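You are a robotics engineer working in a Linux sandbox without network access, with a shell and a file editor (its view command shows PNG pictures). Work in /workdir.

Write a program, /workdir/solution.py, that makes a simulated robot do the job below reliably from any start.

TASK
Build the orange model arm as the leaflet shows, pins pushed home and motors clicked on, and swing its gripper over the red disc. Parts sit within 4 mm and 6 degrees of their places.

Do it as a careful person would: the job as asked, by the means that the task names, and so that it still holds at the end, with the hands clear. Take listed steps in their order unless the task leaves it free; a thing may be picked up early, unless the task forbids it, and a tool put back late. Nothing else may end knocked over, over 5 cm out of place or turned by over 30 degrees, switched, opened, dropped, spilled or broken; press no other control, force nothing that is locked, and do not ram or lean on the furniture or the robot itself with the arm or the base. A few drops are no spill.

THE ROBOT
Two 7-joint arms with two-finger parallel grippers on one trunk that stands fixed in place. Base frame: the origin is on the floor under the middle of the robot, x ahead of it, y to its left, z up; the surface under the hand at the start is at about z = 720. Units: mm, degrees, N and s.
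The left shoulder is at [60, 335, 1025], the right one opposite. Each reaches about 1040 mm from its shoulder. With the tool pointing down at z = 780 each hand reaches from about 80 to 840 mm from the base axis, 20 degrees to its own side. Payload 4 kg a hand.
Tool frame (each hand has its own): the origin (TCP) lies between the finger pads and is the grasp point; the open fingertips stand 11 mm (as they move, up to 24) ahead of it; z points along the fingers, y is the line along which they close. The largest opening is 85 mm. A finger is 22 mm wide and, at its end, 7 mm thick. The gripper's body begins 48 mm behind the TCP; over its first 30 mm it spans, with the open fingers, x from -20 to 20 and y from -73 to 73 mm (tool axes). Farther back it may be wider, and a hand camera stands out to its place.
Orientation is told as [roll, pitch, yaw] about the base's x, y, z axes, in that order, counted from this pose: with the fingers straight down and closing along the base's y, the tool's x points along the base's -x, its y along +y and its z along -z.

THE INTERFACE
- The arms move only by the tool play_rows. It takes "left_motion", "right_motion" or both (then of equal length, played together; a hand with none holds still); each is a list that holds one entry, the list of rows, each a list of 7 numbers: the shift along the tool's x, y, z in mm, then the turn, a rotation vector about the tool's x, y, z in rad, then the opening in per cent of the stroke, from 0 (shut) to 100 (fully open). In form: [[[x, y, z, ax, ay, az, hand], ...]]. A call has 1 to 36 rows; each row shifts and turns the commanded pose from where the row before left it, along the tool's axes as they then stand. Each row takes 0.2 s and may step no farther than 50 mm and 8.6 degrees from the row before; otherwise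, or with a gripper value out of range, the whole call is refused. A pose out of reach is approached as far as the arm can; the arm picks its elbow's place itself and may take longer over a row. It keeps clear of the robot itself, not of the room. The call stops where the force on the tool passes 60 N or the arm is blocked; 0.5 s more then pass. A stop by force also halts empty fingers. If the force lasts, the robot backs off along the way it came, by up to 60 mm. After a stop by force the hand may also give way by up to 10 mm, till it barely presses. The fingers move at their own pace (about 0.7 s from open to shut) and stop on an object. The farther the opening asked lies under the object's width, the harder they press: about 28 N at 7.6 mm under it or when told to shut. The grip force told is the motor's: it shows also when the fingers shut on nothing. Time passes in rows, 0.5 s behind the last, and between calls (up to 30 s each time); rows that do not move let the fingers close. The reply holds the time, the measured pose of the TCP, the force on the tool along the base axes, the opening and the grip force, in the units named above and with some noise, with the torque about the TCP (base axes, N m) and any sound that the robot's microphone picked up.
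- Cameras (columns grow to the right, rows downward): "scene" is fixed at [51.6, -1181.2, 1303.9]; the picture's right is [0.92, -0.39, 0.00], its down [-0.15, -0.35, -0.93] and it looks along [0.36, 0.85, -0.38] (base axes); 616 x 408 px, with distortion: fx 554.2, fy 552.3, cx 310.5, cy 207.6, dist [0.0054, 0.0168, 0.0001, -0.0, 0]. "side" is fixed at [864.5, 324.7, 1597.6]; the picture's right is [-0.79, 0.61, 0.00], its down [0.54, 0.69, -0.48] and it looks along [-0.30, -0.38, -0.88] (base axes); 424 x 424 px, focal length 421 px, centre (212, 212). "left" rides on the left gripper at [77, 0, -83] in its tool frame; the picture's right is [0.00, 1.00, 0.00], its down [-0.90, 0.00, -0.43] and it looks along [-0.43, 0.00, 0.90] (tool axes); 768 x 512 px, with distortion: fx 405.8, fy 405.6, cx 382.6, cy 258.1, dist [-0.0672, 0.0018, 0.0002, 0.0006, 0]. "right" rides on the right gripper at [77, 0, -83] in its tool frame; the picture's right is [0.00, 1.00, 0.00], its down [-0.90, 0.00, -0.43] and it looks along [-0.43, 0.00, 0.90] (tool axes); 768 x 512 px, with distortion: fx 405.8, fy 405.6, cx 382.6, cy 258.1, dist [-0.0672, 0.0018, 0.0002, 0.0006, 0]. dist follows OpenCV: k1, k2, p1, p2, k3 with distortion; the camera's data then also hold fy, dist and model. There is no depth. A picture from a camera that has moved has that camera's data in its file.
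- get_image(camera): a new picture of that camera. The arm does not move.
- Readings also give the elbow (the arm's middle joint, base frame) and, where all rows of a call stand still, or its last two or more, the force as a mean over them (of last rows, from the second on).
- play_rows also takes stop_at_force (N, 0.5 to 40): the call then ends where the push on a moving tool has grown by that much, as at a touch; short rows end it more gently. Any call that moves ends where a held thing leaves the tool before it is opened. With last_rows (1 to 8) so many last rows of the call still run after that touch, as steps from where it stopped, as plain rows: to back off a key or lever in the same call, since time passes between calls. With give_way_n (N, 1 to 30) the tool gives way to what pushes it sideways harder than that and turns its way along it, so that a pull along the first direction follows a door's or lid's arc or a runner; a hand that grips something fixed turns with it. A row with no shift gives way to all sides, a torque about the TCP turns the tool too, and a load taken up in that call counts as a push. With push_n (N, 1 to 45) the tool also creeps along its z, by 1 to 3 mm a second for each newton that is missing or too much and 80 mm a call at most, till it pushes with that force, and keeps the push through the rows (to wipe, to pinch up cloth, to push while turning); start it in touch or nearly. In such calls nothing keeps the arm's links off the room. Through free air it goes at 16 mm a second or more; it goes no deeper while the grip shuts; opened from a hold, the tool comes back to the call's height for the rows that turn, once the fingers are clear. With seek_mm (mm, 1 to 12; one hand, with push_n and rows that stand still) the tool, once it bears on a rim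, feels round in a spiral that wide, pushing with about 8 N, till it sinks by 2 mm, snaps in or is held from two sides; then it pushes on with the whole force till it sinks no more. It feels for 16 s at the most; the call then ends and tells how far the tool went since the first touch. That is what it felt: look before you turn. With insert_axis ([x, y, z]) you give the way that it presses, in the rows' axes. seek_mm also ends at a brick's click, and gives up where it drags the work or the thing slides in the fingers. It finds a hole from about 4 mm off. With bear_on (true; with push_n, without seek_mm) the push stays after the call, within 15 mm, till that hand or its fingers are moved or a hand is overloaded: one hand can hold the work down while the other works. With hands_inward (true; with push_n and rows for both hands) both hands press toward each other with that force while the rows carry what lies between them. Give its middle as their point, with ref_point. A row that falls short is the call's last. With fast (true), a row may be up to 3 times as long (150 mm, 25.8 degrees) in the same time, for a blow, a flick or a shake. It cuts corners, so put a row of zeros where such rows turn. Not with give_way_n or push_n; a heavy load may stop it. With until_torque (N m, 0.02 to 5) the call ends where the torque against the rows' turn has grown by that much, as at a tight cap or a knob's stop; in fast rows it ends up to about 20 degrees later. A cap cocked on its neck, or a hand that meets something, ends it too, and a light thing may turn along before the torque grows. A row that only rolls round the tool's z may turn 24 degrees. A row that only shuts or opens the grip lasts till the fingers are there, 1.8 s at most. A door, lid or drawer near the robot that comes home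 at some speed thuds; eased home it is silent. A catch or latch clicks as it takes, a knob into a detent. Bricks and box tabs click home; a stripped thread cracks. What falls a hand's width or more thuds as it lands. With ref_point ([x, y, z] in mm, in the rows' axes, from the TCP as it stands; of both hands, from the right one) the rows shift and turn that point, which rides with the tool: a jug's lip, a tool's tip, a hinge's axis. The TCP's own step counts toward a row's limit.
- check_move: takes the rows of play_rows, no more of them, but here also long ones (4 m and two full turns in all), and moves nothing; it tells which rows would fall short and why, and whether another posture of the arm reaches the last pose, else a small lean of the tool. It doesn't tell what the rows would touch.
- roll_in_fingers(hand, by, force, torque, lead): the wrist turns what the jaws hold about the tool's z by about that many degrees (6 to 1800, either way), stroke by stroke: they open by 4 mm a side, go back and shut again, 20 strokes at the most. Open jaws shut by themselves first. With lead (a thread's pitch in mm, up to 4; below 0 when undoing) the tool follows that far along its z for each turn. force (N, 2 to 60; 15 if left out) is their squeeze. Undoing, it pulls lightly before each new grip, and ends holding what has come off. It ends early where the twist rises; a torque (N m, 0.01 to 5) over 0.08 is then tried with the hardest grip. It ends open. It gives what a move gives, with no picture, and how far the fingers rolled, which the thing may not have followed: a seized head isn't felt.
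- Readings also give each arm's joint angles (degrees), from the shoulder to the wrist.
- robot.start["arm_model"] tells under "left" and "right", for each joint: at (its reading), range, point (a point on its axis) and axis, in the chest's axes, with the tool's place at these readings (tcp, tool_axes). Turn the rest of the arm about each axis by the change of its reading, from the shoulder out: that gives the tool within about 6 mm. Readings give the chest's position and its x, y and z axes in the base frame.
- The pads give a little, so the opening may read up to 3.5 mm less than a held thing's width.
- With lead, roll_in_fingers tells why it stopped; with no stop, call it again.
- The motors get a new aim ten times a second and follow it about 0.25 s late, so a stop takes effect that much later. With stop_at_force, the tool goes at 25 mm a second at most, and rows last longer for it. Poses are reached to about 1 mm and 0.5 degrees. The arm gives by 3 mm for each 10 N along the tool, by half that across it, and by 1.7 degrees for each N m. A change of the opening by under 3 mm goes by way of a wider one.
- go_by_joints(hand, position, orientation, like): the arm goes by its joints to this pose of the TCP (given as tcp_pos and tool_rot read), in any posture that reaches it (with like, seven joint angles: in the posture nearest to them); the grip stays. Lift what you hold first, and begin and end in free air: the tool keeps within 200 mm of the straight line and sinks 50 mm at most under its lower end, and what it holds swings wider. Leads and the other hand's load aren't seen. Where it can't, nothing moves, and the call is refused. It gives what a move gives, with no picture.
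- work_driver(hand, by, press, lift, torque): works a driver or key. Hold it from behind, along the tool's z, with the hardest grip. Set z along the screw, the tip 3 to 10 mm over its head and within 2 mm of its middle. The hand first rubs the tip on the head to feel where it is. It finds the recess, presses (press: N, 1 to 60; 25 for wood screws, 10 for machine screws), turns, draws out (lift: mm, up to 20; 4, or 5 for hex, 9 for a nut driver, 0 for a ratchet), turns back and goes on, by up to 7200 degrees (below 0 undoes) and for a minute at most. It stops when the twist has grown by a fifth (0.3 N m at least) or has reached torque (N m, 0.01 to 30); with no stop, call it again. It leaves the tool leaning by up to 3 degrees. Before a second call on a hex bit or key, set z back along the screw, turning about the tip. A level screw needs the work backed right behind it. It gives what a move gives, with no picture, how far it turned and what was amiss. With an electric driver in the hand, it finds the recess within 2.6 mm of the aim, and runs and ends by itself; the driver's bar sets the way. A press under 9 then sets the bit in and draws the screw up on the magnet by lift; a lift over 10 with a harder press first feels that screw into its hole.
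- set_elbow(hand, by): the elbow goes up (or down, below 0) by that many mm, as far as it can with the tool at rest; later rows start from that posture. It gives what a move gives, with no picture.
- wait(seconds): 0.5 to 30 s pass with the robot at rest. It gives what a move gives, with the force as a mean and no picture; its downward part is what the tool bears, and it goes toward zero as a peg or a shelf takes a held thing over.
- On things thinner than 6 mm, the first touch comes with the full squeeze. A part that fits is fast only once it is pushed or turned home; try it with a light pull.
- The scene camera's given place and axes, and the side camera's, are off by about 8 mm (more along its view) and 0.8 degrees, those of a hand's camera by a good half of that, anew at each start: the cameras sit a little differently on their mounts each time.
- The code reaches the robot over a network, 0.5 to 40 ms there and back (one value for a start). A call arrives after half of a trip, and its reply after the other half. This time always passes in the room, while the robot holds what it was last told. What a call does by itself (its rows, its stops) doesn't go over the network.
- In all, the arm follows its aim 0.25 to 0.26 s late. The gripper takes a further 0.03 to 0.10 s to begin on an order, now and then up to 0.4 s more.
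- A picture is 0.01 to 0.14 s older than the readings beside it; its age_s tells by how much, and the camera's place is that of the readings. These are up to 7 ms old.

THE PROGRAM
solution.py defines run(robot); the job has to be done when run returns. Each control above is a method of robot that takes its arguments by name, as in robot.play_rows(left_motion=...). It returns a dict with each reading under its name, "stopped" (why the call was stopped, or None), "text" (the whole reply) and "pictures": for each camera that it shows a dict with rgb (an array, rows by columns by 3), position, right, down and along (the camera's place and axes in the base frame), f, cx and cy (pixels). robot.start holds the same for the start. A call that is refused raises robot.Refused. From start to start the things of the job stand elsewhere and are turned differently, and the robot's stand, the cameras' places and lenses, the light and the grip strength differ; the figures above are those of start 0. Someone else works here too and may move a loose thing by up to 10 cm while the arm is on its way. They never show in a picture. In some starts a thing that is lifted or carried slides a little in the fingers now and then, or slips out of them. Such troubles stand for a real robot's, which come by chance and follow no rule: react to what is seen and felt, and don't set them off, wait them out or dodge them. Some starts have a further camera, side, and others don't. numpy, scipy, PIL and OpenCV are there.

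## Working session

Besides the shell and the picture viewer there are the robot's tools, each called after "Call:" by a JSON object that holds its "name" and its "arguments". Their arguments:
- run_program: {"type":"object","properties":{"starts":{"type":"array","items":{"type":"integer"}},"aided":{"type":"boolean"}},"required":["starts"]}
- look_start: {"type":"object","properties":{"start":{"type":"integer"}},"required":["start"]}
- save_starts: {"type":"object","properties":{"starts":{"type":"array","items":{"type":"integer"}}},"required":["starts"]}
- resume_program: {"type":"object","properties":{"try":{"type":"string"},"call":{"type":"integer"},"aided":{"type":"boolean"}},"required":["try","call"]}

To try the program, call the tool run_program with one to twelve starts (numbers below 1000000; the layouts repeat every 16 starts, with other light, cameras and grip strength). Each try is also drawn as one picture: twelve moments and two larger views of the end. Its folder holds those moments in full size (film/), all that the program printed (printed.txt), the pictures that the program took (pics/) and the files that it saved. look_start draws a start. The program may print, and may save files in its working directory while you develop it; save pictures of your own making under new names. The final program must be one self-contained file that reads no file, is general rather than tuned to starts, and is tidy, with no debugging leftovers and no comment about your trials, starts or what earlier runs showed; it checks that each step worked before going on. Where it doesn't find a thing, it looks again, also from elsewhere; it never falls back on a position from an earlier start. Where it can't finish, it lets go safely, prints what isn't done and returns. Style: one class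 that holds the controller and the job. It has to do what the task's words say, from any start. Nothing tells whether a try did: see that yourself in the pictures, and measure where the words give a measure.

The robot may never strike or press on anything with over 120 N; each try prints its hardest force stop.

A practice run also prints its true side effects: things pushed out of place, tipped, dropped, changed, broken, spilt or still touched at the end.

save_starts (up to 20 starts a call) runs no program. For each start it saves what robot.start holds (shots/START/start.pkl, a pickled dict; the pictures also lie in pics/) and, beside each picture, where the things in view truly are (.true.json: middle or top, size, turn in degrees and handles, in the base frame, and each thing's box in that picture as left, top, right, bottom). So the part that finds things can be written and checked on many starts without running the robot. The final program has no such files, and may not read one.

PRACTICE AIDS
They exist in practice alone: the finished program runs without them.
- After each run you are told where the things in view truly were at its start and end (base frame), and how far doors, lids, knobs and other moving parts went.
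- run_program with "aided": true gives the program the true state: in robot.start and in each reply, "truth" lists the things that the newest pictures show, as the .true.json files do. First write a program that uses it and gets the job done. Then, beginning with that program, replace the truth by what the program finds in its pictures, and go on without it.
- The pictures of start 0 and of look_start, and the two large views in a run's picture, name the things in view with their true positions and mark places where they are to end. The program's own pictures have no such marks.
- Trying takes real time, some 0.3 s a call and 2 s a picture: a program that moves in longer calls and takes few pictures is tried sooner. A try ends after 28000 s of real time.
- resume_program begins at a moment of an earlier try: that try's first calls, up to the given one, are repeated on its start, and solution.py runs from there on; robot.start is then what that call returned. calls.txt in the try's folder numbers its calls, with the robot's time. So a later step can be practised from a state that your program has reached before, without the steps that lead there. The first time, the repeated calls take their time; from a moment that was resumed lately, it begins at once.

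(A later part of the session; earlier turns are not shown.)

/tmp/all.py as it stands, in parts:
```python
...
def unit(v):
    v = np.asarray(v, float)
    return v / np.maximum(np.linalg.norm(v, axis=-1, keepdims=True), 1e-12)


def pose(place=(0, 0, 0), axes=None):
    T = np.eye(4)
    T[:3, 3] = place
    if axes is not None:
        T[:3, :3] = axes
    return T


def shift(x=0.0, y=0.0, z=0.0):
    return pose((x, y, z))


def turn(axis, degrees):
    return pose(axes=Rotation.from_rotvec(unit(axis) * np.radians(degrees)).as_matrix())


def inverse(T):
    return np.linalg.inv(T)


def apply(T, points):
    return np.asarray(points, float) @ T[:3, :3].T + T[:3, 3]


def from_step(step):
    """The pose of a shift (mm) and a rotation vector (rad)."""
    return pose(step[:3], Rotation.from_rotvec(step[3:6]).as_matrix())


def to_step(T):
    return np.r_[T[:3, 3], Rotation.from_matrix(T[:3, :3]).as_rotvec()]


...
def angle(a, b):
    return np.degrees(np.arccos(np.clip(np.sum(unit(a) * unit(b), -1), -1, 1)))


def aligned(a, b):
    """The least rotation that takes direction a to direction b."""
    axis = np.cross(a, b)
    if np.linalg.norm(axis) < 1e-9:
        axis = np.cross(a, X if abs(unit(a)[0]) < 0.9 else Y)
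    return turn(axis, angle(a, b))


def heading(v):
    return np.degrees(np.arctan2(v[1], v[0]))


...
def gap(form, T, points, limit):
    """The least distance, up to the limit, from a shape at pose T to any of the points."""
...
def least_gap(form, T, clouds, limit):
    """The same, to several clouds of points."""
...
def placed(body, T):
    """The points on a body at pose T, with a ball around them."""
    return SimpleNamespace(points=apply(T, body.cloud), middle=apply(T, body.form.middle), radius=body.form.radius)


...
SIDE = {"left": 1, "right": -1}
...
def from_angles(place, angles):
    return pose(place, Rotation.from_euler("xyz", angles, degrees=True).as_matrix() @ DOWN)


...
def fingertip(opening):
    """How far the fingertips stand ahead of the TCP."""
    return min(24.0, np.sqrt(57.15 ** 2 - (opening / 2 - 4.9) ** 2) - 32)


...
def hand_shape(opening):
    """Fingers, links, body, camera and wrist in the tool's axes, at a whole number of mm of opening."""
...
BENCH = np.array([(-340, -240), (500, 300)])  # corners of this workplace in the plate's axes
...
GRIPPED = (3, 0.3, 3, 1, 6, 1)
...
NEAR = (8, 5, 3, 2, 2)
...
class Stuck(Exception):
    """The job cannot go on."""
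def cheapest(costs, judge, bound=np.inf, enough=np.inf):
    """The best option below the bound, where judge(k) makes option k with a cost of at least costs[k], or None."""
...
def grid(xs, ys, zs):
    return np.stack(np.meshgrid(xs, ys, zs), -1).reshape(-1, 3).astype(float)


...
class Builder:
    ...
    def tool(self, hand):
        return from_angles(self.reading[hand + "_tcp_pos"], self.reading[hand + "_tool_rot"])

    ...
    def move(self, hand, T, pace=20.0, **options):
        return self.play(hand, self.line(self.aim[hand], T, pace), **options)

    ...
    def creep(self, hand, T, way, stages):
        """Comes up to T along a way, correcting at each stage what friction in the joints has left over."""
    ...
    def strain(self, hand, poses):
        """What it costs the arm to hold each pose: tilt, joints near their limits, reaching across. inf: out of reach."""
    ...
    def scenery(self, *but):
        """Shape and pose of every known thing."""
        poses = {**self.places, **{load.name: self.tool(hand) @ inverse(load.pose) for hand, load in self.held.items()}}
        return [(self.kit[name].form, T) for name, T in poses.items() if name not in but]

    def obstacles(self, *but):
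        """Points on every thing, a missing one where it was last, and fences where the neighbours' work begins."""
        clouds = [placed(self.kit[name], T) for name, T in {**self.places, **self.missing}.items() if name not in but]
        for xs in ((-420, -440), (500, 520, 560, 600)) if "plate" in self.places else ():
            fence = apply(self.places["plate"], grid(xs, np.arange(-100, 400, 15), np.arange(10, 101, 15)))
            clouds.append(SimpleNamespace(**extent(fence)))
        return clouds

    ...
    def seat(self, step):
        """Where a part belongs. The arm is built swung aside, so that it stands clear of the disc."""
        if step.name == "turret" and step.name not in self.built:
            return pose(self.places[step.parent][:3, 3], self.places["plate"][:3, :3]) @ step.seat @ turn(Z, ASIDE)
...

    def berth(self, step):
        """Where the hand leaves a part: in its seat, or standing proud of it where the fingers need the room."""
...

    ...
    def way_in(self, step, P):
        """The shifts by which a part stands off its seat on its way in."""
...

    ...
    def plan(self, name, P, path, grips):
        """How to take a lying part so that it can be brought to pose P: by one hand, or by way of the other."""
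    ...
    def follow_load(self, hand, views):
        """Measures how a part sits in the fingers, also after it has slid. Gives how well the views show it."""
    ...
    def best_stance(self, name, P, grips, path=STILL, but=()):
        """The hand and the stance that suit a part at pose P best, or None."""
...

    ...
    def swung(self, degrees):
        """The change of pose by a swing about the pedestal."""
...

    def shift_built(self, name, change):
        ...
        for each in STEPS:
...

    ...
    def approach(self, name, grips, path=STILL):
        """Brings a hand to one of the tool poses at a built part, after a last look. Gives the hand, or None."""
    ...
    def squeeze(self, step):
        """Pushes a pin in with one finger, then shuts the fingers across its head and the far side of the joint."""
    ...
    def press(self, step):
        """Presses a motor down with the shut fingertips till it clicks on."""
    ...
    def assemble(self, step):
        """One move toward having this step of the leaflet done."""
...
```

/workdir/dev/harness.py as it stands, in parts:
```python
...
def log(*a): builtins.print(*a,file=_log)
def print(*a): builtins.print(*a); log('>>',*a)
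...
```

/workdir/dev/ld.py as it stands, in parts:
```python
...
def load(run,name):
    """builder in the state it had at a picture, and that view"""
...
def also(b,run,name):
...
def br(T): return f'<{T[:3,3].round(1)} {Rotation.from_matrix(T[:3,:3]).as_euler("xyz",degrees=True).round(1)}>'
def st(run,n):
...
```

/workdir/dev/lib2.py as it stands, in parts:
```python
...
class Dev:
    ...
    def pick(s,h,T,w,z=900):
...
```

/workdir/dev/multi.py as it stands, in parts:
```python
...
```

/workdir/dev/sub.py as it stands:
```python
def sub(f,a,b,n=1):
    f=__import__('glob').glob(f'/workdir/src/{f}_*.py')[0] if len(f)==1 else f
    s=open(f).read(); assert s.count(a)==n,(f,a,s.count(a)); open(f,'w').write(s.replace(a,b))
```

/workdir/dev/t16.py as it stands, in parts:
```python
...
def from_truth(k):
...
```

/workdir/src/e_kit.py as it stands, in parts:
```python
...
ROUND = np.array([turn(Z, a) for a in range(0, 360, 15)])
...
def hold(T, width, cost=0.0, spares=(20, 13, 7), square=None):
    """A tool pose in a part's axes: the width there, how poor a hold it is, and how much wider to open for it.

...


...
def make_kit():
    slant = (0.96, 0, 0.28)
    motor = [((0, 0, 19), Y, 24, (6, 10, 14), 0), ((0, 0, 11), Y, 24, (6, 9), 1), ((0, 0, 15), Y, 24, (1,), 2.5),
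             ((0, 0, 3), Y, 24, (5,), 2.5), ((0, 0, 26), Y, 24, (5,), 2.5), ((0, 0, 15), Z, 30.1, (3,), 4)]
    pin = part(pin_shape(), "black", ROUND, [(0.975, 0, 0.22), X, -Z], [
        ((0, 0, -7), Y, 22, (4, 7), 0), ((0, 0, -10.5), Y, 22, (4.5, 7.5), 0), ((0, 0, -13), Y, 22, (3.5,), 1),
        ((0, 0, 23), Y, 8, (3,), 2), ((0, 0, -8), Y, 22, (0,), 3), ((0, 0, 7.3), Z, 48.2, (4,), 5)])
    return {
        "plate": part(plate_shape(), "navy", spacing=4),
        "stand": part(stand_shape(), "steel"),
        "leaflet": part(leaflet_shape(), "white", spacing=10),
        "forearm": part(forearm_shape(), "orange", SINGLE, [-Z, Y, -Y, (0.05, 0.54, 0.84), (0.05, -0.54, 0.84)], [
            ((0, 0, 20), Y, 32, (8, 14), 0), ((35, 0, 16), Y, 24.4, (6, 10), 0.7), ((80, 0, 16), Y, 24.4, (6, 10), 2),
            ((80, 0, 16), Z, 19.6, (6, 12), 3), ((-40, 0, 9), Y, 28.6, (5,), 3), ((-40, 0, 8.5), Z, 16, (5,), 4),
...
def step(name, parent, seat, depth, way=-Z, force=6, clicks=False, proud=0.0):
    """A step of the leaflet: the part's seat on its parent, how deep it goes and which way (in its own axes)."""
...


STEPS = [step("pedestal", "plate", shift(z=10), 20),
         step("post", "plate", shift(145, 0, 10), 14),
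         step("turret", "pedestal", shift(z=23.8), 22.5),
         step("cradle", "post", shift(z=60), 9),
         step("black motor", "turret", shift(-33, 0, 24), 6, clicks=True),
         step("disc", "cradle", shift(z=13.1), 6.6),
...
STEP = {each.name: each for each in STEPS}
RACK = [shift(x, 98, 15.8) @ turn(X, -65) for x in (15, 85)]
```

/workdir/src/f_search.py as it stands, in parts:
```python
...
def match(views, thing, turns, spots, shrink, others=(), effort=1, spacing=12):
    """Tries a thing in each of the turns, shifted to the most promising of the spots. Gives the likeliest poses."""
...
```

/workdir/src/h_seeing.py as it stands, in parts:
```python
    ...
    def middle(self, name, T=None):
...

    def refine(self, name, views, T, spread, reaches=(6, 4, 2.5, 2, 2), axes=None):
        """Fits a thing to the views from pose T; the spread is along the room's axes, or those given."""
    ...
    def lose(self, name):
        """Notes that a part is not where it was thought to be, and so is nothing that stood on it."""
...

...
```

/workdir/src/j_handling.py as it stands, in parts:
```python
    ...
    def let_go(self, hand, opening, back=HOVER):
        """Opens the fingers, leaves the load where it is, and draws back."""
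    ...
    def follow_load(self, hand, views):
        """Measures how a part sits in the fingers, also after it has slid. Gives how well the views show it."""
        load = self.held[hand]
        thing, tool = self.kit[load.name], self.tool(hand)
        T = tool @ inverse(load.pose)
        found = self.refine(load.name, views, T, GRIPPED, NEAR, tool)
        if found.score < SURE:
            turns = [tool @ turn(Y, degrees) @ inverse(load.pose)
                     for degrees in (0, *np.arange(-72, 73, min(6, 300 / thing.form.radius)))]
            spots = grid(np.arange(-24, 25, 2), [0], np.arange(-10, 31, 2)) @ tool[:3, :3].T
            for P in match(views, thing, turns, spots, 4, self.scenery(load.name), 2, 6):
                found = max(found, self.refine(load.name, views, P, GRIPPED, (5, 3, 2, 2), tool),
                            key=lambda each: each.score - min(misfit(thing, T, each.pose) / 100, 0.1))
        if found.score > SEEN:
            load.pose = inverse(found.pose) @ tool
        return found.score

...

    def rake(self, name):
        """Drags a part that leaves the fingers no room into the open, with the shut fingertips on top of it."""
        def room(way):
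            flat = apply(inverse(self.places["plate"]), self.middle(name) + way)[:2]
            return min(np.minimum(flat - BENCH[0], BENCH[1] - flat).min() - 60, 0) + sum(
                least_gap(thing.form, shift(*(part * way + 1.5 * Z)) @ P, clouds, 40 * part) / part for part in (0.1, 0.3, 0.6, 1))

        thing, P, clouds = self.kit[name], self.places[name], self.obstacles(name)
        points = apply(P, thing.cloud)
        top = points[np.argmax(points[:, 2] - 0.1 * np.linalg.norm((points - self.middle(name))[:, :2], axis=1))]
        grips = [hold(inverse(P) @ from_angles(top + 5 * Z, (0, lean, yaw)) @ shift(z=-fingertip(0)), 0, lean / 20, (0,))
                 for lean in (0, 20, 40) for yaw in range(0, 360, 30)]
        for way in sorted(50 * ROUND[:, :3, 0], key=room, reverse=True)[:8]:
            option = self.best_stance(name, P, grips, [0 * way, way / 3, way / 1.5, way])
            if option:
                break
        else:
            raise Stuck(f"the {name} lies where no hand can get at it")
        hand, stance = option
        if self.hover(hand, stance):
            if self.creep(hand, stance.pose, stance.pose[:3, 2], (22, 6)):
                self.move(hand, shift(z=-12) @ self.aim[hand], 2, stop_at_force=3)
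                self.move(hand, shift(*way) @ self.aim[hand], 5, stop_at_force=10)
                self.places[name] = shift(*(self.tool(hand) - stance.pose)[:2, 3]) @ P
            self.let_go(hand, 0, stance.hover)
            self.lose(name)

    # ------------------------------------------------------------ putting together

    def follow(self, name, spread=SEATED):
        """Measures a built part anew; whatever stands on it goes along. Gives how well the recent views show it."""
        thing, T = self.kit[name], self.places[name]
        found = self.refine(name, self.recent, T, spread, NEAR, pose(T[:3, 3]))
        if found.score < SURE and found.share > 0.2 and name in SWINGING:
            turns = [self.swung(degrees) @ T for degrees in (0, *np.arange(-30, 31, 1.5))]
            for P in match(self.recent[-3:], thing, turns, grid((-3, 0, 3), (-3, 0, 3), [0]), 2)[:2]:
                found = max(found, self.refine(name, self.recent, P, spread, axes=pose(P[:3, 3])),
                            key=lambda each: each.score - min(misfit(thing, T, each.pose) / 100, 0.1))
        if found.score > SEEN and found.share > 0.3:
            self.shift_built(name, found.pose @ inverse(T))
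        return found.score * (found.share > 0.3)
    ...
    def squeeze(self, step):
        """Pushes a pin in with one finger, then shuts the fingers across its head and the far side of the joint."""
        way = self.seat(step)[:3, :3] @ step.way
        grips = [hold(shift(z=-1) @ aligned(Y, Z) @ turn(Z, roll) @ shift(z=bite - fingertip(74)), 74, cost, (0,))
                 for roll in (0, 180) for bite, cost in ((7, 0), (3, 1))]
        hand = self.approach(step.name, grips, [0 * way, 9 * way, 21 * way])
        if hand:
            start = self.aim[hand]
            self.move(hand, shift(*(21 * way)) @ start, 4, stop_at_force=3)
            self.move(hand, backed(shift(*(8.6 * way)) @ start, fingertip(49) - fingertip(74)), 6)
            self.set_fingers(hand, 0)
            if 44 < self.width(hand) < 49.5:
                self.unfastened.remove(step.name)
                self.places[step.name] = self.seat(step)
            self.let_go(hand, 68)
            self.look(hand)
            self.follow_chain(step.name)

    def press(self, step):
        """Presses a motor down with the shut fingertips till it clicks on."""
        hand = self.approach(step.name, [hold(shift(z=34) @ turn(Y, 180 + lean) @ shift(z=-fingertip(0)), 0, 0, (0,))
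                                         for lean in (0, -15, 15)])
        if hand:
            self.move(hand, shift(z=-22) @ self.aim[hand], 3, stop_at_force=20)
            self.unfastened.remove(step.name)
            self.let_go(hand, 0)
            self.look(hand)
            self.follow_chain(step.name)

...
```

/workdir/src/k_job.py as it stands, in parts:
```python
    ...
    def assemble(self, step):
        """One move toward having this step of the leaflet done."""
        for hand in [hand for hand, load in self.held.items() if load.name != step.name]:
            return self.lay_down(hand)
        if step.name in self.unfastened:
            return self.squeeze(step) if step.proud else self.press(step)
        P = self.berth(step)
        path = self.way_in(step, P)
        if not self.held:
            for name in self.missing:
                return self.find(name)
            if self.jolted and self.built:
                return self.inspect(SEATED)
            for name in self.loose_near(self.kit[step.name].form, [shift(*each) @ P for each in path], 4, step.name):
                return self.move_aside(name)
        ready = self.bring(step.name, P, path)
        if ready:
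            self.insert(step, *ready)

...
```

```bash
cd /workdir && grep -h " take( .* pin" runs/02[24]_start*/log.txt | sed 's/spares.*square=<[^>]*>//; s/twin=.*//; s/  */ /g' | awk '{print}' | cut -c1-190 | sed 's/{grip={pose=//; s/pose=//' | head -60
```

```text
 take( left shoulder pin <[ 19.3 0. -12.2] [ 0. -75. 0.]> width=22 cost=0.50 } <[639.8 215.8 748.7] [-179.7 -38.1 -3.5]> opening=35 hover=70.00 cost=4.37 
 take( left elbow pin <[-19.5 0. -10.5] [-0. 90. 0.]> width=22 cost=0.50 } <[640.8 145.3 750. ] [-179.4 24.3 179.8]> opening=42 hover=50 cost=5.83 
 take( left shoulder pin <[20.3 0. 28.4] [180. -75. 180.]> width=8 cost=2.00 } <[775.9 162.9 766.1] [-178.3 -9.9 -2.9]> opening=28 hover=70.00 cost=5.04 
 take( right elbow pin <[-19.5 0. -10.5] [-0. 90. 0.]> width=22 cost=0.50 } <[740.8 94. 748.7] [-179. 24.3 -179.6]> opening=35 hover=70.00 cost=5.26 
 take( left shoulder pin <[-18.2 0. 33.5] [180. 60. 180.]> width=8 cost=2.00 } <[680.8 113. 767.1] [179.2 -4.6 176.7]> opening=28 hover=70.00 cost=4.49 
 take( right elbow pin <[ 19.5 0. -10.5] [ 0. -90. 0.]> width=22 cost=0.50 } <[640.3 44.9 749.6] [-179.1 -25.2 -1.2]> opening=35 hover=70.00 cost=4.37 
 take( left shoulder pin <[ 19.3 0. -12.2] [ 0. -75. 0.]> width=22 cost=0.50 } <[639.2 315.2 749.5] [-177.8 -40. -4.3]> opening=35 hover=70.00 cost=4.48 
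 take( left elbow pin <[ 19.5 0. -10.5] [ 0. -90. 0.]> width=22 cost=0.50 } <[640.7 245.3 750.2] [-179.8 -24.6 0. ]> opening=35 hover=70.00 cost=3.48 
 take( left shoulder pin <[ 19.3 0. -12.2] [ 0. -75. 0.]> width=22 cost=0.50 } <[639.9 215.7 747.9] [-179.2 -38.9 -3.7]> opening=35 hover=70.00 cost=4.38 
 take( left elbow pin <[ 19.5 0. -10.5] [ 0. -90. 0.]> width=22 cost=0.50 } <[641.2 145.1 749.4] [179.4 -23.5 -0.2]> opening=42 hover=50 cost=5.75 
 take( left shoulder pin <[ 19.3 0. -12.2] [ 0. -75. 0.]> width=22 cost=0.50 } <[689.5 215.6 748.6] [-178.3 -39.3 -3.9]> opening=35 hover=70.00 cost=4.25 
 take( right shoulder pin <[ 18.8 0. -15.5] [ 0. -75. 0.]> width=22 cost=0.50 } <[ 499.1 -105.4 749.6] [180. -15. -89.5]> opening=42 hover=70.00 cost=0.64 
 take( left elbow pin <[ 19.5 0. -10.5] [ 0. -90. 0.]> width=22 cost=0.50 } <[690.6 145.1 749.5] [-179.3 -25.3 -0.8]> opening=42 hover=50 cost=6.04 
 take( left shoulder pin <[-19.3 0. -12.2] [ 0. 75. 0.]> width=22 cost=0.50 } <[689.6 265.3 749. ] [178.5 40. 175.5]> opening=35 hover=70.00 cost=4.39 
 take( left elbow pin <[ 19.5 0. -10.5] [ 0. -90. 0.]> width=22 cost=0.50 } <[690.7 195.1 749.6] [179.4 -24.5 1. ]> opening=35 hover=70.00 cost=3.51 
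 take( left shoulder pin <[ 19.3 0. -12.2] [ 0. -75. 0.]> width=22 cost=0.50 } <[639.7 215.7 748.2] [-178.7 -39. -4. ]> opening=35 hover=70.00 cost=4.28 
 take( left shoulder pin <[-15.9 0. -14.8] [ 0. 75. 0.]> width=22 cost=0.00 } <[461.1 186.6 748.8] [-180. 2.3 -40.5]> opening=42 hover=70.00 cost=0.00 
 take( left elbow pin <[ 19.5 0. -10.5] [ 0. -90. 0.]> width=22 cost=0.50 } <[641.2 145.3 749.2] [-179.8 -23.2 -0.7]> opening=29 hover=70.00 cost=3.88 
 take( left shoulder pin <[ 19.3 0. -12.2] [ 0. -75. 0.]> width=22 cost=0.50 } <[639.9 164.8 747.9] [178.6 -39.5 2.7]> opening=42 hover=70.00 cost=4.15 
 take( left shoulder pin <[-15.9 0. -14.8] [ 0. 75. 0.]> width=22 cost=0.00 } <[462.2 137.6 748.8] [-180. 2.3 -41.4]> opening=42 hover=70.00 cost=0.08 
 take( left shoulder pin <[-15.9 0. -14.8] [ 0. 75. 0.]> width=22 cost=0.00 } <[457.9 136.5 748.8] [-180. 2.3 -44. ]> opening=42 hover=70.00 cost=0.08 
 take( left shoulder pin <[-15.9 0. -14.8] [ 0. 75. 0.]> width=22 cost=0.00 } <[456.9 136.6 748.8] [180. 2.3 -44.4]> opening=42 hover=70.00 cost=0.08 
 take( left shoulder pin <[-15.9 0. -14.8] [ 0. 75. 0.]> width=22 cost=0.00 } <[458.8 136.3 748.8] [180. 2.3 -43.8]> opening=42 hover=70.00 cost=0.09 
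 take( right shoulder pin <[ 18.8 0. -15.5] [ 0. -75. 0.]> width=22 cost=0.50 } <[463.6 130.7 749.3] [180. -15. 132.7]> opening=42 hover=70.00 cost=1.00 
 take( left elbow pin <[ 19.5 0. -10.5] [ 0. -90. 0.]> width=22 cost=0.50 } <[641.2 94.8 749.3] [179.5 -23.3 0.3]> opening=35 hover=70.00 cost=3.60 
 take( left shoulder pin <[ 19.3 0. -12.2] [ 0. -75. 0.]> width=22 cost=0.50 } <[639.8 214.6 748.9] [179.8 -39. 1.6]> opening=42 hover=70.00 cost=4.04 
 take( left elbow pin <[-19.5 0. -10.5] [-0. 90. 0.]> width=22 cost=0.50 } <[640.9 144.9 749.5] [-179.2 24.3 -179.7]> opening=42 hover=70.00 cost=3.41 
 take( left shoulder pin <[ 19.3 0. -12.2] [ 0. -75. 0.]> width=22 cost=0.50 } <[639.7 115.2 749.2] [-178.6 -39.1 -4. ]> opening=35 hover=70.00 cost=4.43 
 take( right elbow pin <[ 21.9 4.1 -10.5] [ 16. -90. 0.]> width=25 cost=0.50 } <[640.5 46.8 752.6] [-177.9 -22.5 -3.5]> opening=42 hover=50 cost=6.53 
 take( left shoulder pin <[-19.3 0. -12.2] [ 0. 75. 0.]> width=22 cost=0.50 } <[689.6 215.6 748.6] [-179.2 38.8 -178.8]> opening=42 hover=70.00 cost=4.13 
 take( right shoulder pin <[ 18.8 0. -15.5] [ 0. -75. 0.]> width=22 cost=0.50 } <[ 504.8 -127.8 749.6] [-180. -15. 90.7]> opening=42 hover=70.00 cost=0.18 
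 take( left elbow pin <[ 19.5 0. -10.5] [ 0. -90. 0.]> width=22 cost=0.50 } <[691. 145.4 749.5] [179.4 -23.6 1.4]> opening=29 hover=70.00 cost=3.86 
 take( left shoulder pin <[20.3 0. 28.4] [180. -75. 180.]> width=8 cost=2.00 } <[776.3 163.1 766.2] [-178.5 -9. -2.4]> opening=28 hover=70.00 cost=5.05 
 take( left elbow pin <[ 25.5 -4.1 -14.8] [-16. -75. 0.]> width=25 cost=3.00 } <[735.1 99.4 753.7] [165.8 -38.3 -4.3]> opening=42 hover=70.00 cost=4.07 
 take( left elbow pin <[-25.5 4.1 -14.8] [16. 75. 0.]> width=25 cost=3.00 } <[735.5 90.4 754.1] [-179.3 36.7 -179.4]> opening=42 hover=70.00 cost=4.09 
 take( left elbow pin <[-25.5 4.1 -14.8] [16. 75. 0.]> width=25 cost=3.00 } <[735.6 90.6 754.1] [-179.3 36.5 179.9]> opening=42 hover=70.00 cost=4.07 
 take( left elbow pin <[20.3 0. 28.4] [180. -75. 180.]> width=8 cost=2.00 } <[775.6 97.1 766.9] [179.3 -10.3 7.8]> opening=28 hover=70.00 cost=5.82 
 take( left shoulder pin <[ 19.3 0. -12.2] [ 0. -75. 0.]> width=22 cost=0.50 } <[690.2 215.5 749.4] [-178.5 -38.1 -3.6]> opening=42 hover=70.00 cost=4.18 
 take( left elbow pin <[ 19.5 0. -10.5] [ 0. -90. 0.]> width=22 cost=0.50 } <[691.1 145.3 749.7] [179.3 -23.7 1.8]> opening=29 hover=70.00 cost=3.89 
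 take( left shoulder pin <[-19.3 0. -12.2] [ 0. 75. 0.]> width=22 cost=0.50 } <[690.3 215.5 748.7] [178.4 38.9 176. ]> opening=35 hover=70.00 cost=4.34 
 take( left elbow pin <[ 19.5 0. -10.5] [ 0. -90. 0.]> width=22 cost=0.50 } <[690.9 145.2 749.4] [-180. -24.7 -0.7]> opening=29 hover=70.00 cost=3.71 
 take( left shoulder pin <[ 19.3 0. -12.2] [ 0. -75. 0.]> width=22 cost=0.50 } <[689.8 215.2 749.5] [178.8 -37.9 3.1]> opening=42 hover=70.00 cost=4.13 
 take( left shoulder pin <[ 23.2 0. -14.2] [ 0. -75. 0.]> width=22 cost=3.00 } <[731. 54.2 753.7] [164.5 -14.5 4.5]> opening=42 hover=70.00 cost=0.43 
 take( left elbow pin <[20.3 0. 28.4] [180. -75. 180.]> width=8 cost=2.00 } <[726.5 142.7 766.4] [-178.6 -8.7 -4.4]> opening=28 hover=70.00 cost=5.09 
 take( left shoulder pin <[ 4.6 -17.2 7.3] [-90. 0. 15.]> width=48.20 cost=5.00 } <[659. 115.4 755.5] [-158. 0. -88.1]> opening=55.20 hover=70.00 cost=8.49 
 take( right elbow pin <[ 19.5 0. -10.5] [ 0. -90. 0.]> width=22 cost=0.50 } <[641.2 45.1 749.7] [179.2 -23.9 1.4]> opening=35 hover=70.00 cost=4.30 
 take( left shoulder pin <[ 19.3 0. -12.2] [ 0. -75. 0.]> width=22 cost=0.50 } <[640. 215.7 748.6] [-178.8 -38.3 -3.4]> opening=35 hover=70.00 cost=4.28 
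 take( left shoulder pin <[-18.8 0. -15.5] [ 0. 75. 0.]> width=22 cost=0.50 } <[468.1 191.9 749.6] [-180. 15. -46.3]> opening=42 hover=70.00 cost=0.24 
 take( left elbow pin <[ 19.5 0. -10.5] [ 0. -90. 0.]> width=22 cost=0.50 } <[640.9 145. 749.7] [-179.6 -24.9 -0.2]> opening=29 hover=70.00 cost=3.97 
 take( left shoulder pin <[-19.3 0. -12.2] [ 0. 75. 0.]> width=22 cost=0.50 } <[689.2 265.5 749.3] [178.5 39.7 175.9]> opening=35 hover=70.00 cost=4.38 
 take( left elbow pin <[ 19.5 0. -10.5] [ 0. -90. 0.]> width=22 cost=0.50 } <[690.5 194.8 749.9] [-179.5 -24.7 1. ]> opening=42 hover=50 cost=5.86 
 take( left shoulder pin <[ 19.3 0. -12.2] [ 0. -75. 0.]> width=22 cost=0.50 } <[639.7 215.9 749. ] [-178.6 -39. -4.1]> opening=35 hover=70.00 cost=4.31 
 take( left elbow pin <[ 19.5 0. -10.5] [ 0. -90. 0.]> width=22 cost=0.50 } <[640.7 145.4 749.9] [-179.9 -24.9 0. ]> opening=42 hover=70.00 cost=3.45 
 take( left shoulder pin <[ 19.3 0. -12.2] [ 0. -75. 0.]> width=22 cost=0.50 } <[639.8 165.1 748.7] [-178.2 -38.8 -4.2]> opening=35 hover=70.00 cost=4.28 
 take( left elbow pin <[ 19.5 0. -10.5] [ 0. -90. 0.]> width=22 cost=0.50 } <[640.8 94.9 749.6] [179.8 -24.1 0.4]> opening=42 hover=50 cost=6.08 
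 take( left shoulder pin <[-19.3 0. -12.2] [ 0. 75. 0.]> width=22 cost=0.50 } <[639.8 214.9 749. ] [-179.1 39. -177.9]> opening=42 hover=70.00 cost=4.07 
 take( left elbow pin <[ 19.5 0. -10.5] [ 0. -90. 0.]> width=22 cost=0.50 } <[640.8 145. 750.3] [-180. -24.4 -0.2]> opening=29 hover=70.00 cost=3.77 
 take( left elbow pin <[ 18.8 0. -15.5] [ 0. -75. 0.]> width=22 cost=0.50 } <[806.3 355.6 751.9] [-165.4 -1.8 -39.1]> opening=42 hover=70.00 cost=0.18 
```

```bash
cd /workdir && cat > /tmp/e1.py <<'E'
exec(open('/workdir/dev/sub.py').read())
sub('e',"((0, 0, -13), Y, 22, (3.5,), 1)","((0, 0, -11.5), Y, 22, (3,), 1.2)")
E
python3 /tmp/e1.py; cat > /tmp/t1.py <<'E'
exec(open('/workdir/dev/ld.py').read())
for run,g,t in (('024_start8','386','390'),('024_start8','408','412')):
    b,v=load(run,t); vg=also(b,run,g); giver=vg.hand; load_=L=b.held[giver]; tool=b.tool(giver); T=tool@inverse(L.pose); thing=b.kit[L.name]
    turns = [tool @ turn(Y, degrees) @ inverse(L.pose) for degrees in (0, *np.arange(-72, 73, min(6, 300 / thing.form.radius)))]
    spots = grid(np.arange(-24, 25, 2), [0], np.arange(-10, 31, 2)) @ tool[:3, :3].T
    for views in ([vg,v],[v],[vg]):
      print(len(views))
      for P in match(views, thing, turns, spots, 4, b.scenery(L.name),2,6):
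        d=to_step(inverse(tool)@P@inverse(T)@tool); f=b.refine(L.name,[vg,v],P,GRIPPED,(5,3,2,2),tool);  e=to_step(inverse(tool)@f.pose@inverse(T)@tool)
        print('  ',d[[0,2]].round(1),(d[4]*57.3).round(1),'->',round(f.score,2),e[[0,2]].round(1),(e[4]*57.3).round(1))
r=np.random.default_rng(0)
for k in range(12):
    b=st('024_start1',457); name='elbow pin'; S=STEP[name]; P=b.berth(S); path=b.way_in(S,P); grips=b.kit[name].grips
    if k:
        Q=b.places['stand']@RACK[1]; c=pose(b.middle(name,Q)); b.places[name]=c@from_step(r.normal(0,1,6)*(0.6,0.6,0.4,0.02,0.02,0.045))@inverse(c)@Q
    t0=time.time(); p=b.plan(name,P,path,grips); print(p and (p.hand,round(p.cost,1),p.pick.grip.pose[:3,3].round(),p.pick.opening,round(time.time()-t0)))
E
python3 /tmp/t1.py | sed 's/np.float64//g'
```

```text
2
   [24. 30.] 44.9 -> 0.21 [22.9 29.4] 44.3
   [20. 30.] 47.4 -> 0.15 [19.6 29.7] 47.0
   [24. 20.] 6.8 -> 0.23 [23.7 17.4] 8.1
   [12. 30.] 50.0 -> 0.15 [11.3 29.3] 49.4
   [ 8. 30.] 6.8 -> 0.23 [ 9.  28.5] 8.1
   [20. 18.] 9.3 -> 0.27 [19.7 14.8] 11.6
1
   [-4.  4.] 4.2 -> 0.49 [-4.3  4.7] 3.5
   [-10.  30.] -8.5 -> 0.19 [-10.2  31. ] -9.3
   [2. 6.] 4.2 -> 0.67 [0.7 4.4] 4.1
   [-4.  2.] 6.8 -> 0.47 [-3.4  4. ] 4.6
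   [-10.  30.] -5.9 -> 0.19 [-9.7 31.7] -6.5
   [4. 8.] 1.7 -> 0.73 [0.7 4.7] 3.4
1
   [24. 30.] 44.9 -> 0.21 [22.9 29.4] 44.3
   [-22.  20.] -39.0 -> 0.1 [-21.1  20.9] -38.6
   [24. 30.] 47.4 -> 0.2 [25.  29.7] 46.6
   [-18.  16.] 24.6 -> 0.22 [-18.9  17. ] 24.0
   [-24.  22.] -36.4 -> 0.11 [-24.6  21.1] -36.4
   [12. 30.] 50.0 -> 0.15 [11.3 29.3] 49.4
2
   [24. 14.] 39.8 -> 0.25 [23.8 15. ] 38.8
   [-20.  18.] 19.5 -> 0.22 [-20.3  18.4] 19.9
   [ 6. 30.] 42.4 -> 0.14 [ 6.2 30.8] 42.5
   [18. 20.] 39.8 -> 0.14 [17.4 20.7] 39.4
   [18. 30.] 37.3 -> 0.17 [18.2 29.1] 37.4
   [-18.   2.] 24.6 -> 0.26 [-18.5   1.2] 24.4
1
   [-0. 20.] -5.9 -> 0.25 [-0.4 19.8] -6.4
   [-10.   8.] 1.7 -> 0.38 [-9.8  5.9] 3.0
   [-8. 12.] -0.0 -> 0.36 [-6.6  7.9] 1.9
   [-20.   8.] -0.0 -> 0.26 [-19.8   7.1] 0.7
   [ 2. 24.] -8.5 -> 0.26 [ 2.7 23.5] -8.7
   [-4.  8.] 1.7 -> 0.48 [-3.8  5.5] 2.8
1
   [-20.  18.] 19.5 -> 0.22 [-20.3  18.4] 19.9
   [ 6. 30.] 42.4 -> 0.14 [ 6.2 30.8] 42.5
   [-18.   2.] 24.6 -> 0.26 [-18.5   1.2] 24.4
   [24. 16.] 39.8 -> 0.26 [23.9 16.8] 39.6
   [-20.  12.] 19.5 -> 0.26 [-19.7  10.2] 20.5
   [-12.  -0.] 24.6 -> 0.22 [-12.2  -0.1] 24.1
('right', (11.5), array([ 21.,   0., -11.]), 42, 9)
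('right', (10.7), array([ 21.,   0., -11.]), 42, 10)
('right', (8.8), array([ 21.,   0., -11.]), 35, 9)
('right', (8.1), array([ 21.,   0., -11.]), 35, 9)
('right', (8.7), array([ 21.,   0., -11.]), 29, 9)
('right', (8.5), array([ 21.,   0., -11.]), 35, 10)
('right', (10.4), array([ 21.,   0., -11.]), 35, 10)
('right', (10.7), array([ 21.,   0., -11.]), 42, 9)
('left', (13.6), array([20.,  0., 28.]), 28, 10)
('right', (9.2), array([ 21.,   0., -11.]), 29, 10)
('right', (8.4), array([ 21.,   0., -11.]), 29, 10)
('right', (9.1), array([-20.,   0., -11.]), 29, 10)
```

```bash
cd /workdir && cat > /tmp/e1.py <<'E'
exec(open('/workdir/dev/sub.py').read())
sub('j','''            for P in match(views, thing, turns, spots, 4, self.scenery(load.name), 2, 6):
                found = max(found, self.refine(load.name, views, P, GRIPPED, (5, 3, 2, 2), tool),
''','''            for P in [P for view in views for P in match([view], thing, turns, spots, 4, self.scenery(load.name), 2, 8)]:
                found = max(found, self.refine(load.name, views, P, GRIPPED, NEAR, tool),
''')
E
python3 /tmp/e1.py; cat > /tmp/t1.py <<'E'
exec(open('/workdir/dev/ld.py').read())
for run,g,t in (('024_start8','386','390'),('024_start8','408','412'),('024_start2','498','501'),('024_start2','510','513')):
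    b,v=load(run,t); vg=also(b,run,g); giver=vg.hand; L=b.held[giver]; tool=b.tool(giver); T=tool@inverse(L.pose)
    t0=time.time(); keep=L.pose; sc=b.follow_load(giver,[vg,v]); d=to_step(inverse(L.pose)@keep); print('    follow_load',round(sc,2),d[:3].round(1),(d[3:]*57.3).round(1),round(time.time()-t0,1))
E
python3 /tmp/t1.py | sed 's/np.float64//g'; grep -n "rake(\|find( turret" runs/024_start10/log.txt | head; ls runs/024_start10/s*.pkl | tail -12
```

```text
    follow_load 0.75 [ 0.5 -0.4  4.5] [1.  3.5 0.4] 2.5
    follow_load 0.78 [ 0.5 -0.2  4.2] [ 1.1  3.5 -0.3] 2.5
    follow_load 0.76 [-0.3  0.3  4.7] [ 0.8  3.7 -0.3] 2.5
    follow_load 0.79 [-0.1  0.4  4.5] [ 1.2  3.6 -0.4] 2.6
192:  find( turret ) @103
217:    rake( turret ) @110
234:  find( turret ) @122
259:    rake( turret ) @129
277:  find( turret ) @141
302:    rake( turret ) @148
321:  find( turret ) @161
346:    rake( turret ) @168
364:  find( turret ) @180
389:    rake( turret ) @187
runs/024_start10/s161.pkl
runs/024_start10/s168.pkl
runs/024_start10/s180.pkl
runs/024_start10/s187.pkl
runs/024_start10/s198.pkl
runs/024_start10/s205.pkl
runs/024_start10/s215.pkl
runs/024_start10/s222.pkl
runs/024_start10/s232.pkl
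runs/024_start10/s239.pkl
runs/024_start10/s251.pkl
runs/024_start10/s260.pkl
```

```bash
cd /workdir && cat > /tmp/e1.py <<'E'
exec(open('/workdir/dev/sub.py').read())
s=open('/workdir/src/j_handling.py').read()
a=s.index('    def rake(self, name):'); z=s.index('    # ------------------------------------------------------------ putting together')
new='''    def rake(self, name):
        """Pushes a part that leaves the fingers no room into the open, with the shut fingertips."""
        thing, P, clouds = self.kit[name], self.places[name], self.obstacles(name)
        own, tips = placed(thing, P), hold(np.eye(4), 0, 0, (0,))

        def room(way):
            flat = apply(inverse(self.places["plate"]), own.middle + way)[:2]
            return min(np.minimum(flat - BENCH[0], BENCH[1] - flat).min() - 60, 0) + sum(
                least_gap(thing.form, shift(*(part * way + 1.5 * Z)) @ P, clouds, 40 * part) / part for part in (0.1, 0.3, 0.6, 1))

        def judge(k):
            T = poses[k % len(poses)]
            if gap(hand_shape(0), T, own.points, 0) < -2:
                while gap(hand_shape(0), T, own.points, 4) < 3:
                    T = shift(*(-2 * unit(way))) @ T
                stance = self.stance(tips, T, costs[k], clouds, own, [part * way for part in (0, 0.3, 0.6, 1)])
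                return stance and SimpleNamespace(hand=list(SIDE)[k // len(poses)], **vars(stance))

        top = own.points[:, 2].max() - self.table
        ways = sorted(45 * ROUND[:, :3, 0], key=room, reverse=True)
        for way in ways[2 * self.misses[name]:][:12]:
            tries = list(itertools.product((0.2, 0.5, 0.8), (0, -15, 15), (0, -25, 25), (0, -25, 25), range(0, 360, 90)))
            poses = [from_angles(np.r_[own.middle[:2], self.table + part * top] + aside * np.cross(Z, unit(way)),
                                 (roll, pitch, heading(way) + yaw)) @ shift(z=-fingertip(0))
                     for part, aside, roll, pitch, yaw in tries]
            costs = np.concatenate([self.strain(hand, poses) + [4 * part + abs(aside) / 10 for part, aside, *_ in tries]
                                    for hand in SIDE])
            stance = cheapest(costs, judge, enough=10)
            if stance:
                break
        else:
            raise Stuck(f"the {name} lies where no hand can get at it")
        if self.hover(stance.hand, stance):
            if self.creep(stance.hand, stance.pose, stance.pose[:3, 2], (22, 6)):
                self.move(stance.hand, shift(*way) @ stance.pose, 5, stop_at_force=10)
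                self.move(stance.hand, shift(*(-3 * unit(way))) @ self.aim[stance.hand])
                self.places[name] = shift(*(self.tool(stance.hand) - stance.pose)[:2, 3]) @ P
            self.let_go(stance.hand, 0, stance.hover)
            self.lose(name)

'''
open('/workdir/src/j_handling.py','w').write(s[:a]+new+s[z:])
E
python3 /tmp/e1.py; cat > /tmp/t1.py <<'E'
exec(open('/workdir/dev/ld.py').read())
for n in (110,129,148,168,187,205,222,239,260):
    b=st('024_start10',n)
    if 'turret' not in b.places: continue
    P=b.places['turret']; print(n,br(P),b.middle('turret').round(),'plate',br(b.places['plate']))
    def hover(h,s): print('   ',h,br(s.pose),'tip',apply(s.pose,(0,0,24)).round(),round(s.cost,1),s.hover,sys._getframe(1).f_locals['way'].round()); return False
    b.hover=hover; t=time.time()
    try: b.rake('turret')
    except Stuck as e: print(e)
    print('   ',round(time.time()-t))
E
python3 /tmp/t1.py | sed 's/np.float64//g'; python3 dev/multi.py 024_start10:turret:130:106 024_start10:turret:110:109
```

```text
110 <[599.8 -17.5 754. ] [ 105.3  -14.8 -109.5]> [576.  -3. 745.] plate <[576.1 -89.8 719.9] [  0.   0. -90.]>
    right <[520.4 -12.7 754.1] [180. -25.  90.]> tip [520.  -3. 732.] 2.9 70.0 [45.  0.  0.]
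    4
129 <[599.9 -17.4 754. ] [ 105.6  -15.1 -109.6]> [577.  -2. 745.] plate <[576.1 -89.8 719.9] [  0.   0. -90.]>
    right <[520.6 -12.6 754.1] [180. -25.  90.]> tip [521.  -2. 732.] 2.9 70.0 [45.  0.  0.]
    4
148 <[599.5 -17.3 754.1] [ 105.6  -14.6 -109.6]> [576.  -2. 745.] plate <[576.1 -89.8 719.9] [  0.   0. -90.]>
    right <[520.2 -12.5 754.1] [180. -25.  90.]> tip [520.  -2. 732.] 2.9 70.0 [45.  0.  0.]
    4
168 <[599.7 -17.1 754.1] [ 105.8  -14.7 -109.7]> [576.  -2. 745.] plate <[576.1 -89.8 719.9] [  0.   0. -90.]>
    right <[520.4 -12.3 754.1] [180. -25.  90.]> tip [520.  -2. 732.] 3.0 70.0 [45.  0.  0.]
    4
187 <[599.4 -17.2 754.1] [ 105.7  -14.3 -109.8]> [576.  -2. 745.] plate <[576.1 -89.8 719.9] [  0.   0. -90.]>
    right <[520.2 -12.2 754.1] [180. -25.  90.]> tip [520.  -2. 732.] 3.0 70.0 [45.  0.  0.]
    3
205 <[599.3 -17.2 754.1] [ 105.7  -14.6 -110. ]> [576.  -2. 745.] plate <[576.1 -89.8 719.9] [  0.   0. -90.]>
    right <[520.1 -12.2 754.1] [180. -25.  90.]> tip [520.  -2. 732.] 3.0 70.0 [45.  0.  0.]
    3
222 <[599.4 -17.3 754.1] [ 105.8  -14.5 -110. ]> [576.  -2. 745.] plate <[576.1 -89.8 719.9] [  0.   0. -90.]>
    right <[520.2 -12.3 754.1] [180. -25.  90.]> tip [520.  -2. 732.] 3.0 70.0 [45.  0.  0.]
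    3
239 <[599.3 -17.3 754.1] [ 105.7  -14.4 -110.1]> [576.  -2. 745.] plate <[576.1 -89.8 719.9] [  0.   0. -90.]>
    right <[520.2 -12.3 754.1] [180. -25.  90.]> tip [520.  -2. 732.] 3.0 70.0 [45.  0.  0.]
    3
260 <[598.5 -17.1 754.1] [ 105.7  -14.4 -110.7]> [576.  -2. 745.] plate <[576.1 -89.8 719.9] [  0.   0. -90.]>
    right <[519.6 -11.9 754.1] [180. -25.  90.]> tip [520.  -2. 732.] 3.1 70.0 [45.  0.  0.]
    3Traceback (most recent call last):
  File "/workdir/dev/multi.py", line 6, in <module>
    P=loadP(glob.glob(f'runs/{run}/v{n}*.pkl')[0]); st=P['state']; h=P['cam']
            ~~~~~~~~~~~~~~~~~~~~~~~~~~~~~~~~~~^^^
IndexError: list index out of range
```

```bash
cd /workdir && ls runs/024_start10/v1[0-2]* ; python3 dev/multi.py "024_start10:(576,-3,745):130:$(ls runs/024_start10/v1[01]* | sed -n 2p | sed 's/.*\/v//; s/[lr].pkl//')" "024_start10:(576,-3,745):110:$(ls runs/024_start10/v1[01]* | sed -n 3p | sed 's/.*\/v//; s/[lr].pkl//')"
```

```text
runs/024_start10/v101l.pkl
runs/024_start10/v107l.pkl
runs/024_start10/v110l.pkl
runs/024_start10/v126r.pkl
runs/024_start10/v129r.pkl
```

View /workdir/v/a.png

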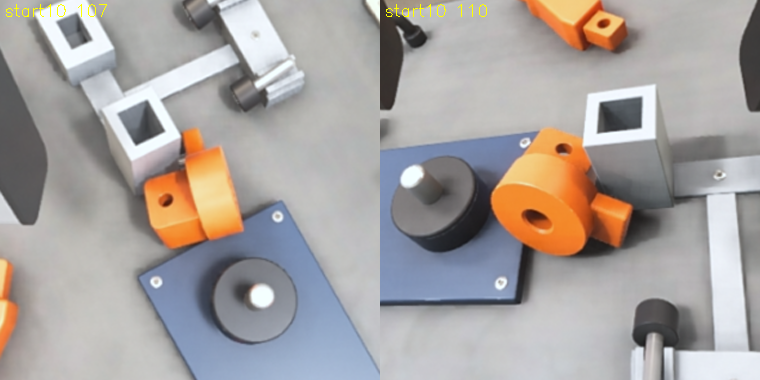

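```bash
cd /workdir && cat > /tmp/e1.py <<'E'
exec(open('/workdir/dev/sub.py').read())
sub('j',"ways[2 * self.misses[name]:][:12]","ways[2 * len(self.shunned) % 12:][:12]")
sub('j','''                self.places[name] = shift(*(self.tool(stance.hand) - stance.pose)[:2, 3]) @ P
            self.let_go(stance.hand, 0, stance.hover)
''','''                self.places[name] = shift(*(self.tool(stance.hand) - stance.pose)[:2, 3]) @ P
            self.let_go(stance.hand, 0, stance.hover)
            self.shunned.append((stance.hand, stance.pose))
''')
sub('j','''        hand = self.approach(step.name, grips, [0 * way, 9 * way, 21 * way])
        if hand:
''','''        path = [0 * way, 9 * way, 21 * way]
        if not self.best_stance(step.name, self.seat(step), grips, path):
            return self.press(step, [shift(z=-37 - 7 * np.sin(np.radians(lean))) @ turn(X, lean) for lean in (0, 20, 40, 60)], 3)
        hand = self.approach(step.name, grips, path)
        if hand:
''')
sub('j','''    def press(self, step):
        """Presses a motor down with the shut fingertips till it clicks on."""
        hand = self.approach(step.name, [hold(shift(z=34) @ turn(Y, 180 + lean) @ shift(z=-fingertip(0)), 0, 0, (0,))
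                                         for lean in (0, -15, 15)])
        if hand:
            self.move(hand, shift(z=-22) @ self.aim[hand], 3, stop_at_force=20)
            self.unfastened.remove(step.name)
''','''    def press(self, step, tips, force):
        """Presses a part home with the shut fingertips, which begin at one of these poses in its axes."""
        way = self.seat(step)[:3, :3] @ step.way
        hand = self.approach(step.name, [hold(T @ shift(z=-fingertip(0)), 0, 0, (0,)) for T in tips], [0 * way, 15 * way])
        if hand:
            self.move(hand, shift(*(22 * way)) @ self.aim[hand], 3, stop_at_force=force)
            self.move(hand, shift(*(-5 * way)) @ self.aim[hand])
            self.unfastened.remove(step.name)
            self.places[step.name] = self.seat(step)
''')
sub('k','''            return self.squeeze(step) if step.proud else self.press(step)
''','''            return self.squeeze(step) if step.proud else self.press(
                step, [shift(z=34) @ turn(Y, 180 + lean) for lean in (0, -15, 15)], 20)
''')
E
python3 /tmp/e1.py; grep -n "squeeze(\|inspect(\|Stopped" runs/024_start7/log.txt;  cat > /tmp/t1.py <<'E'
exec(open('/workdir/dev/ld.py').read())
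import re
n=re.findall(r'squeeze\( shoulder pin \) @(\d+)',open('/workdir/runs/024_start7/log.txt').read())[-1]
for name in ('shoulder pin','elbow pin'):
    b=st('024_start7',n)
    def hover(h,s): print('   ',h,br(s.pose),'tip',apply(s.pose,(0,0,24)).round(),round(s.cost,1),s.hover,s.grip.width,br(b.places[name])); return False
    b.hover=hover; t=time.time()
    try: b.squeeze(STEP[name])
    except Stuck as e: print(e)
    print('   ',round(time.time()-t))
E
python3 /tmp/t1.py | sed 's/np.float64//g'
```

```text
612:  squeeze( shoulder pin ) @312
877:  squeeze( elbow pin ) @440
1125:inspect( ) @568
1193:  squeeze( shoulder pin ) @579
1196:>> Stopped: there is no room for the hand at the seat of the shoulder pin.
    right <[504.8   4.7 816.7] [149.7 -14.8  86.8]> tip [517.   9. 797.] 1.3 70.0 0 <[555.8   6.3 795.8] [-89.   -0.2 -92.6]>
    1
    left <[560.   26.1 903.7] [-179.1  -45.3  -91.4]> tip [560.   9. 887.] 3.4 70.0 74 <[560.4  21.  896.8] [-89.2  -0.3 -90.5]>
    1
```

```bash
cd /workdir && cat > /tmp/e1.py <<'E'
exec(open('/workdir/dev/sub.py').read())
sub('j',"[shift(z=-37 - 7 * np.sin(np.radians(lean))) @ turn(X, lean) for lean in (0, 20, 40, 60)], 3)","[shift(z=-37.8 - lean / 9) @ turn(X, lean) for lean in (0, 15, 30, 45)], 3)")
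sub('j',"[0 * way, 15 * way])","[0 * way, 20 * way])")
E
python3 /tmp/e1.py; python3 /tmp/t1.py | sed 's/np.float64//g'; cat > /tmp/t2.py <<'E'
exec(open('/workdir/dev/t16.py').read().split("if __name__")[0])
for k in (0,1,3,6):
  for name in ('shoulder pin','elbow pin','black motor','blue motor'):
    b=from_truth(k)
    for s in STEPS: b.places[s.name]=b.seat(s); b.built.append(s.name)
    b.shift_built('turret',b.swung(25)); b.unfastened={name}
    def hover(h,s): print(k,name,h,round(angle(s.pose[:3,2],-Z)),round(s.cost,1),s.hover,s.grip.width); return False
    b.hover=hover
    try: b.assemble(STEP[name])
    except Stuck as e: print(k,e)
E
python3 /tmp/t2.py
```

```text
    left <[500.7  14.7 813. ] [134.7  15.2  86.6]> tip [517.   9. 797.] 2.1 70.0 0 <[555.8   6.3 795.8] [-89.   -0.2 -92.6]>
    1
    left <[560.   26.1 903.7] [-179.1  -45.3  -91.4]> tip [560.   9. 887.] 3.4 70.0 74 <[560.4  21.  896.8] [-89.2  -0.3 -90.5]>
    2
0 shoulder pin left 47 2.1 70.0 0
0 elbow pin left 45 3.4 70.0 74
0 there is no room for the hand at the seat of the black motor
0 blue motor left 0 2.4 70.0 0
1 shoulder pin right 47 2.0 70.0 0
1 elbow pin left 45 3.4 70.0 74
1 there is no room for the hand at the seat of the black motor
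1 there is no room for the hand at the seat of the blue motor
3 shoulder pin left 45 2.1 70.0 0
3 elbow pin left 45 3.4 70.0 74
3 there is no room for the hand at the seat of the black motor
3 blue motor left 0 2.0 70.0 0
6 shoulder pin left 47 1.9 70.0 0
6 elbow pin left 45 3.4 70.0 74
6 there is no room for the hand at the seat of the black motor
6 blue motor left 0 2.2 70.0 0
```

```bash
cd /workdir && cat > /tmp/e1.py <<'E'
exec(open('/workdir/dev/sub.py').read())
sub('j',"self.press(step, [shift(z=-37.8 - lean / 9) @ turn(X, lean) for lean in (0, 15, 30, 45)], 3)","self.press(step)")
sub('j','''    def press(self, step, tips, force):
        """Presses a part home with the shut fingertips, which begin at one of these poses in its axes."""
        way = self.seat(step)[:3, :3] @ step.way
        hand = self.approach(step.name, [hold(T @ shift(z=-fingertip(0)), 0, 0, (0,)) for T in tips], [0 * way, 20 * way])
        if hand:
            self.move(hand, shift(*(22 * way)) @ self.aim[hand], 3, stop_at_force=force)
''','''    def press(self, step):
        """Presses with the shut fingertips: a motor till it clicks on, a pin till its head meets the joint."""
        way = self.seat(step)[:3, :3] @ step.way
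        grips = [hold(aligned(Z, step.way) @ shift(z=-37.8 - lean / 9) @ turn(X, lean) @ shift(z=-fingertip(0)), 0, 0, (0,))
                 for lean in (0, 15, 30, 45)]
        hand = self.approach(step.name, grips, [0 * way, 18 * way])
        if hand:
            self.move(hand, shift(*(22 * way)) @ self.aim[hand], 3, stop_at_force=20 if step.clicks else 3)
''')
sub('k','''            return self.squeeze(step) if step.proud else self.press(
                step, [shift(z=34) @ turn(Y, 180 + lean) for lean in (0, -15, 15)], 20)
''','''            return self.squeeze(step) if step.proud else self.press(step)
''')
E
python3 /tmp/e1.py; cat >> /tmp/t2.py <<'E'
for k in range(16):
  out=[]
  for name in ('black motor','blue motor'):
    b=from_truth(k)
    for s in STEPS:
        b.places[s.name]=b.seat(s); b.built.append(s.name)
        if s.name==name: break
    b.unfastened={name}
    def hover(h,s): out.append((h,round(angle(s.pose[:3,2],-Z)),round(float(s.cost),1))); return False
    b.hover=hover
    try: b.assemble(STEP[name])
    except Stuck as e: out.append('NONE')
  print(k,out)
E
python3 /tmp/t2.py; grep -c " press(" runs/02[24]_start*/log.txt | grep -v ":0"
```

```text
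0 shoulder pin left 47 2.1 70.0 0
0 elbow pin left 45 3.4 70.0 74
0 there is no room for the hand at the seat of the black motor
0 blue motor left 0 0.6 70.0 0
1 shoulder pin right 47 2.0 70.0 0
1 elbow pin left 45 3.4 70.0 74
1 there is no room for the hand at the seat of the black motor
1 blue motor right 15 1.0 70.0 0
3 shoulder pin left 45 2.1 70.0 0
3 elbow pin left 45 3.4 70.0 74
3 there is no room for the hand at the seat of the black motor
3 blue motor left 0 0.2 70.0 0
6 shoulder pin left 47 1.9 70.0 0
6 elbow pin left 45 3.4 70.0 74
6 there is no room for the hand at the seat of the black motor
6 blue motor left 0 0.4 70.0 0
0 [('left', 0, 0.9), ('left', 0, 0.6)]
1 [('left', 15, 1.3), ('right', 15, 1.0)]
2 [('right', 0, 0.8), ('right', 0, 0.4)]
3 [('left', 0, 0.5), ('left', 0, 0.3)]
4 [('left', 0, 0.9), ('left', 0, 0.6)]
5 [('left', 0, 0.9), ('left', 15, 1.0)]
6 [('left', 0, 0.7), ('left', 0, 0.4)]
7 [('left', 0, 0.9), ('left', 0, 0.6)]
8 [('right', 0, 1.0), ('right', 0, 0.6)]
9 [('left', 0, 0.9), ('left', 0, 0.6)]
10 [('right', 0, 0.8), ('right', 0, 0.4)]
11 [('left', 0, 0.9), ('left', 15, 1.0)]
12 [('left', 0, 0.9), ('left', 15, 1.0)]
13 [('left', 0, 0.9), ('left', 15, 1.0)]
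14 [('left', 0, 0.7), ('left', 0, 0.4)]
15 [('right', 0, 1.0), ('right', 0, 0.6)]
```

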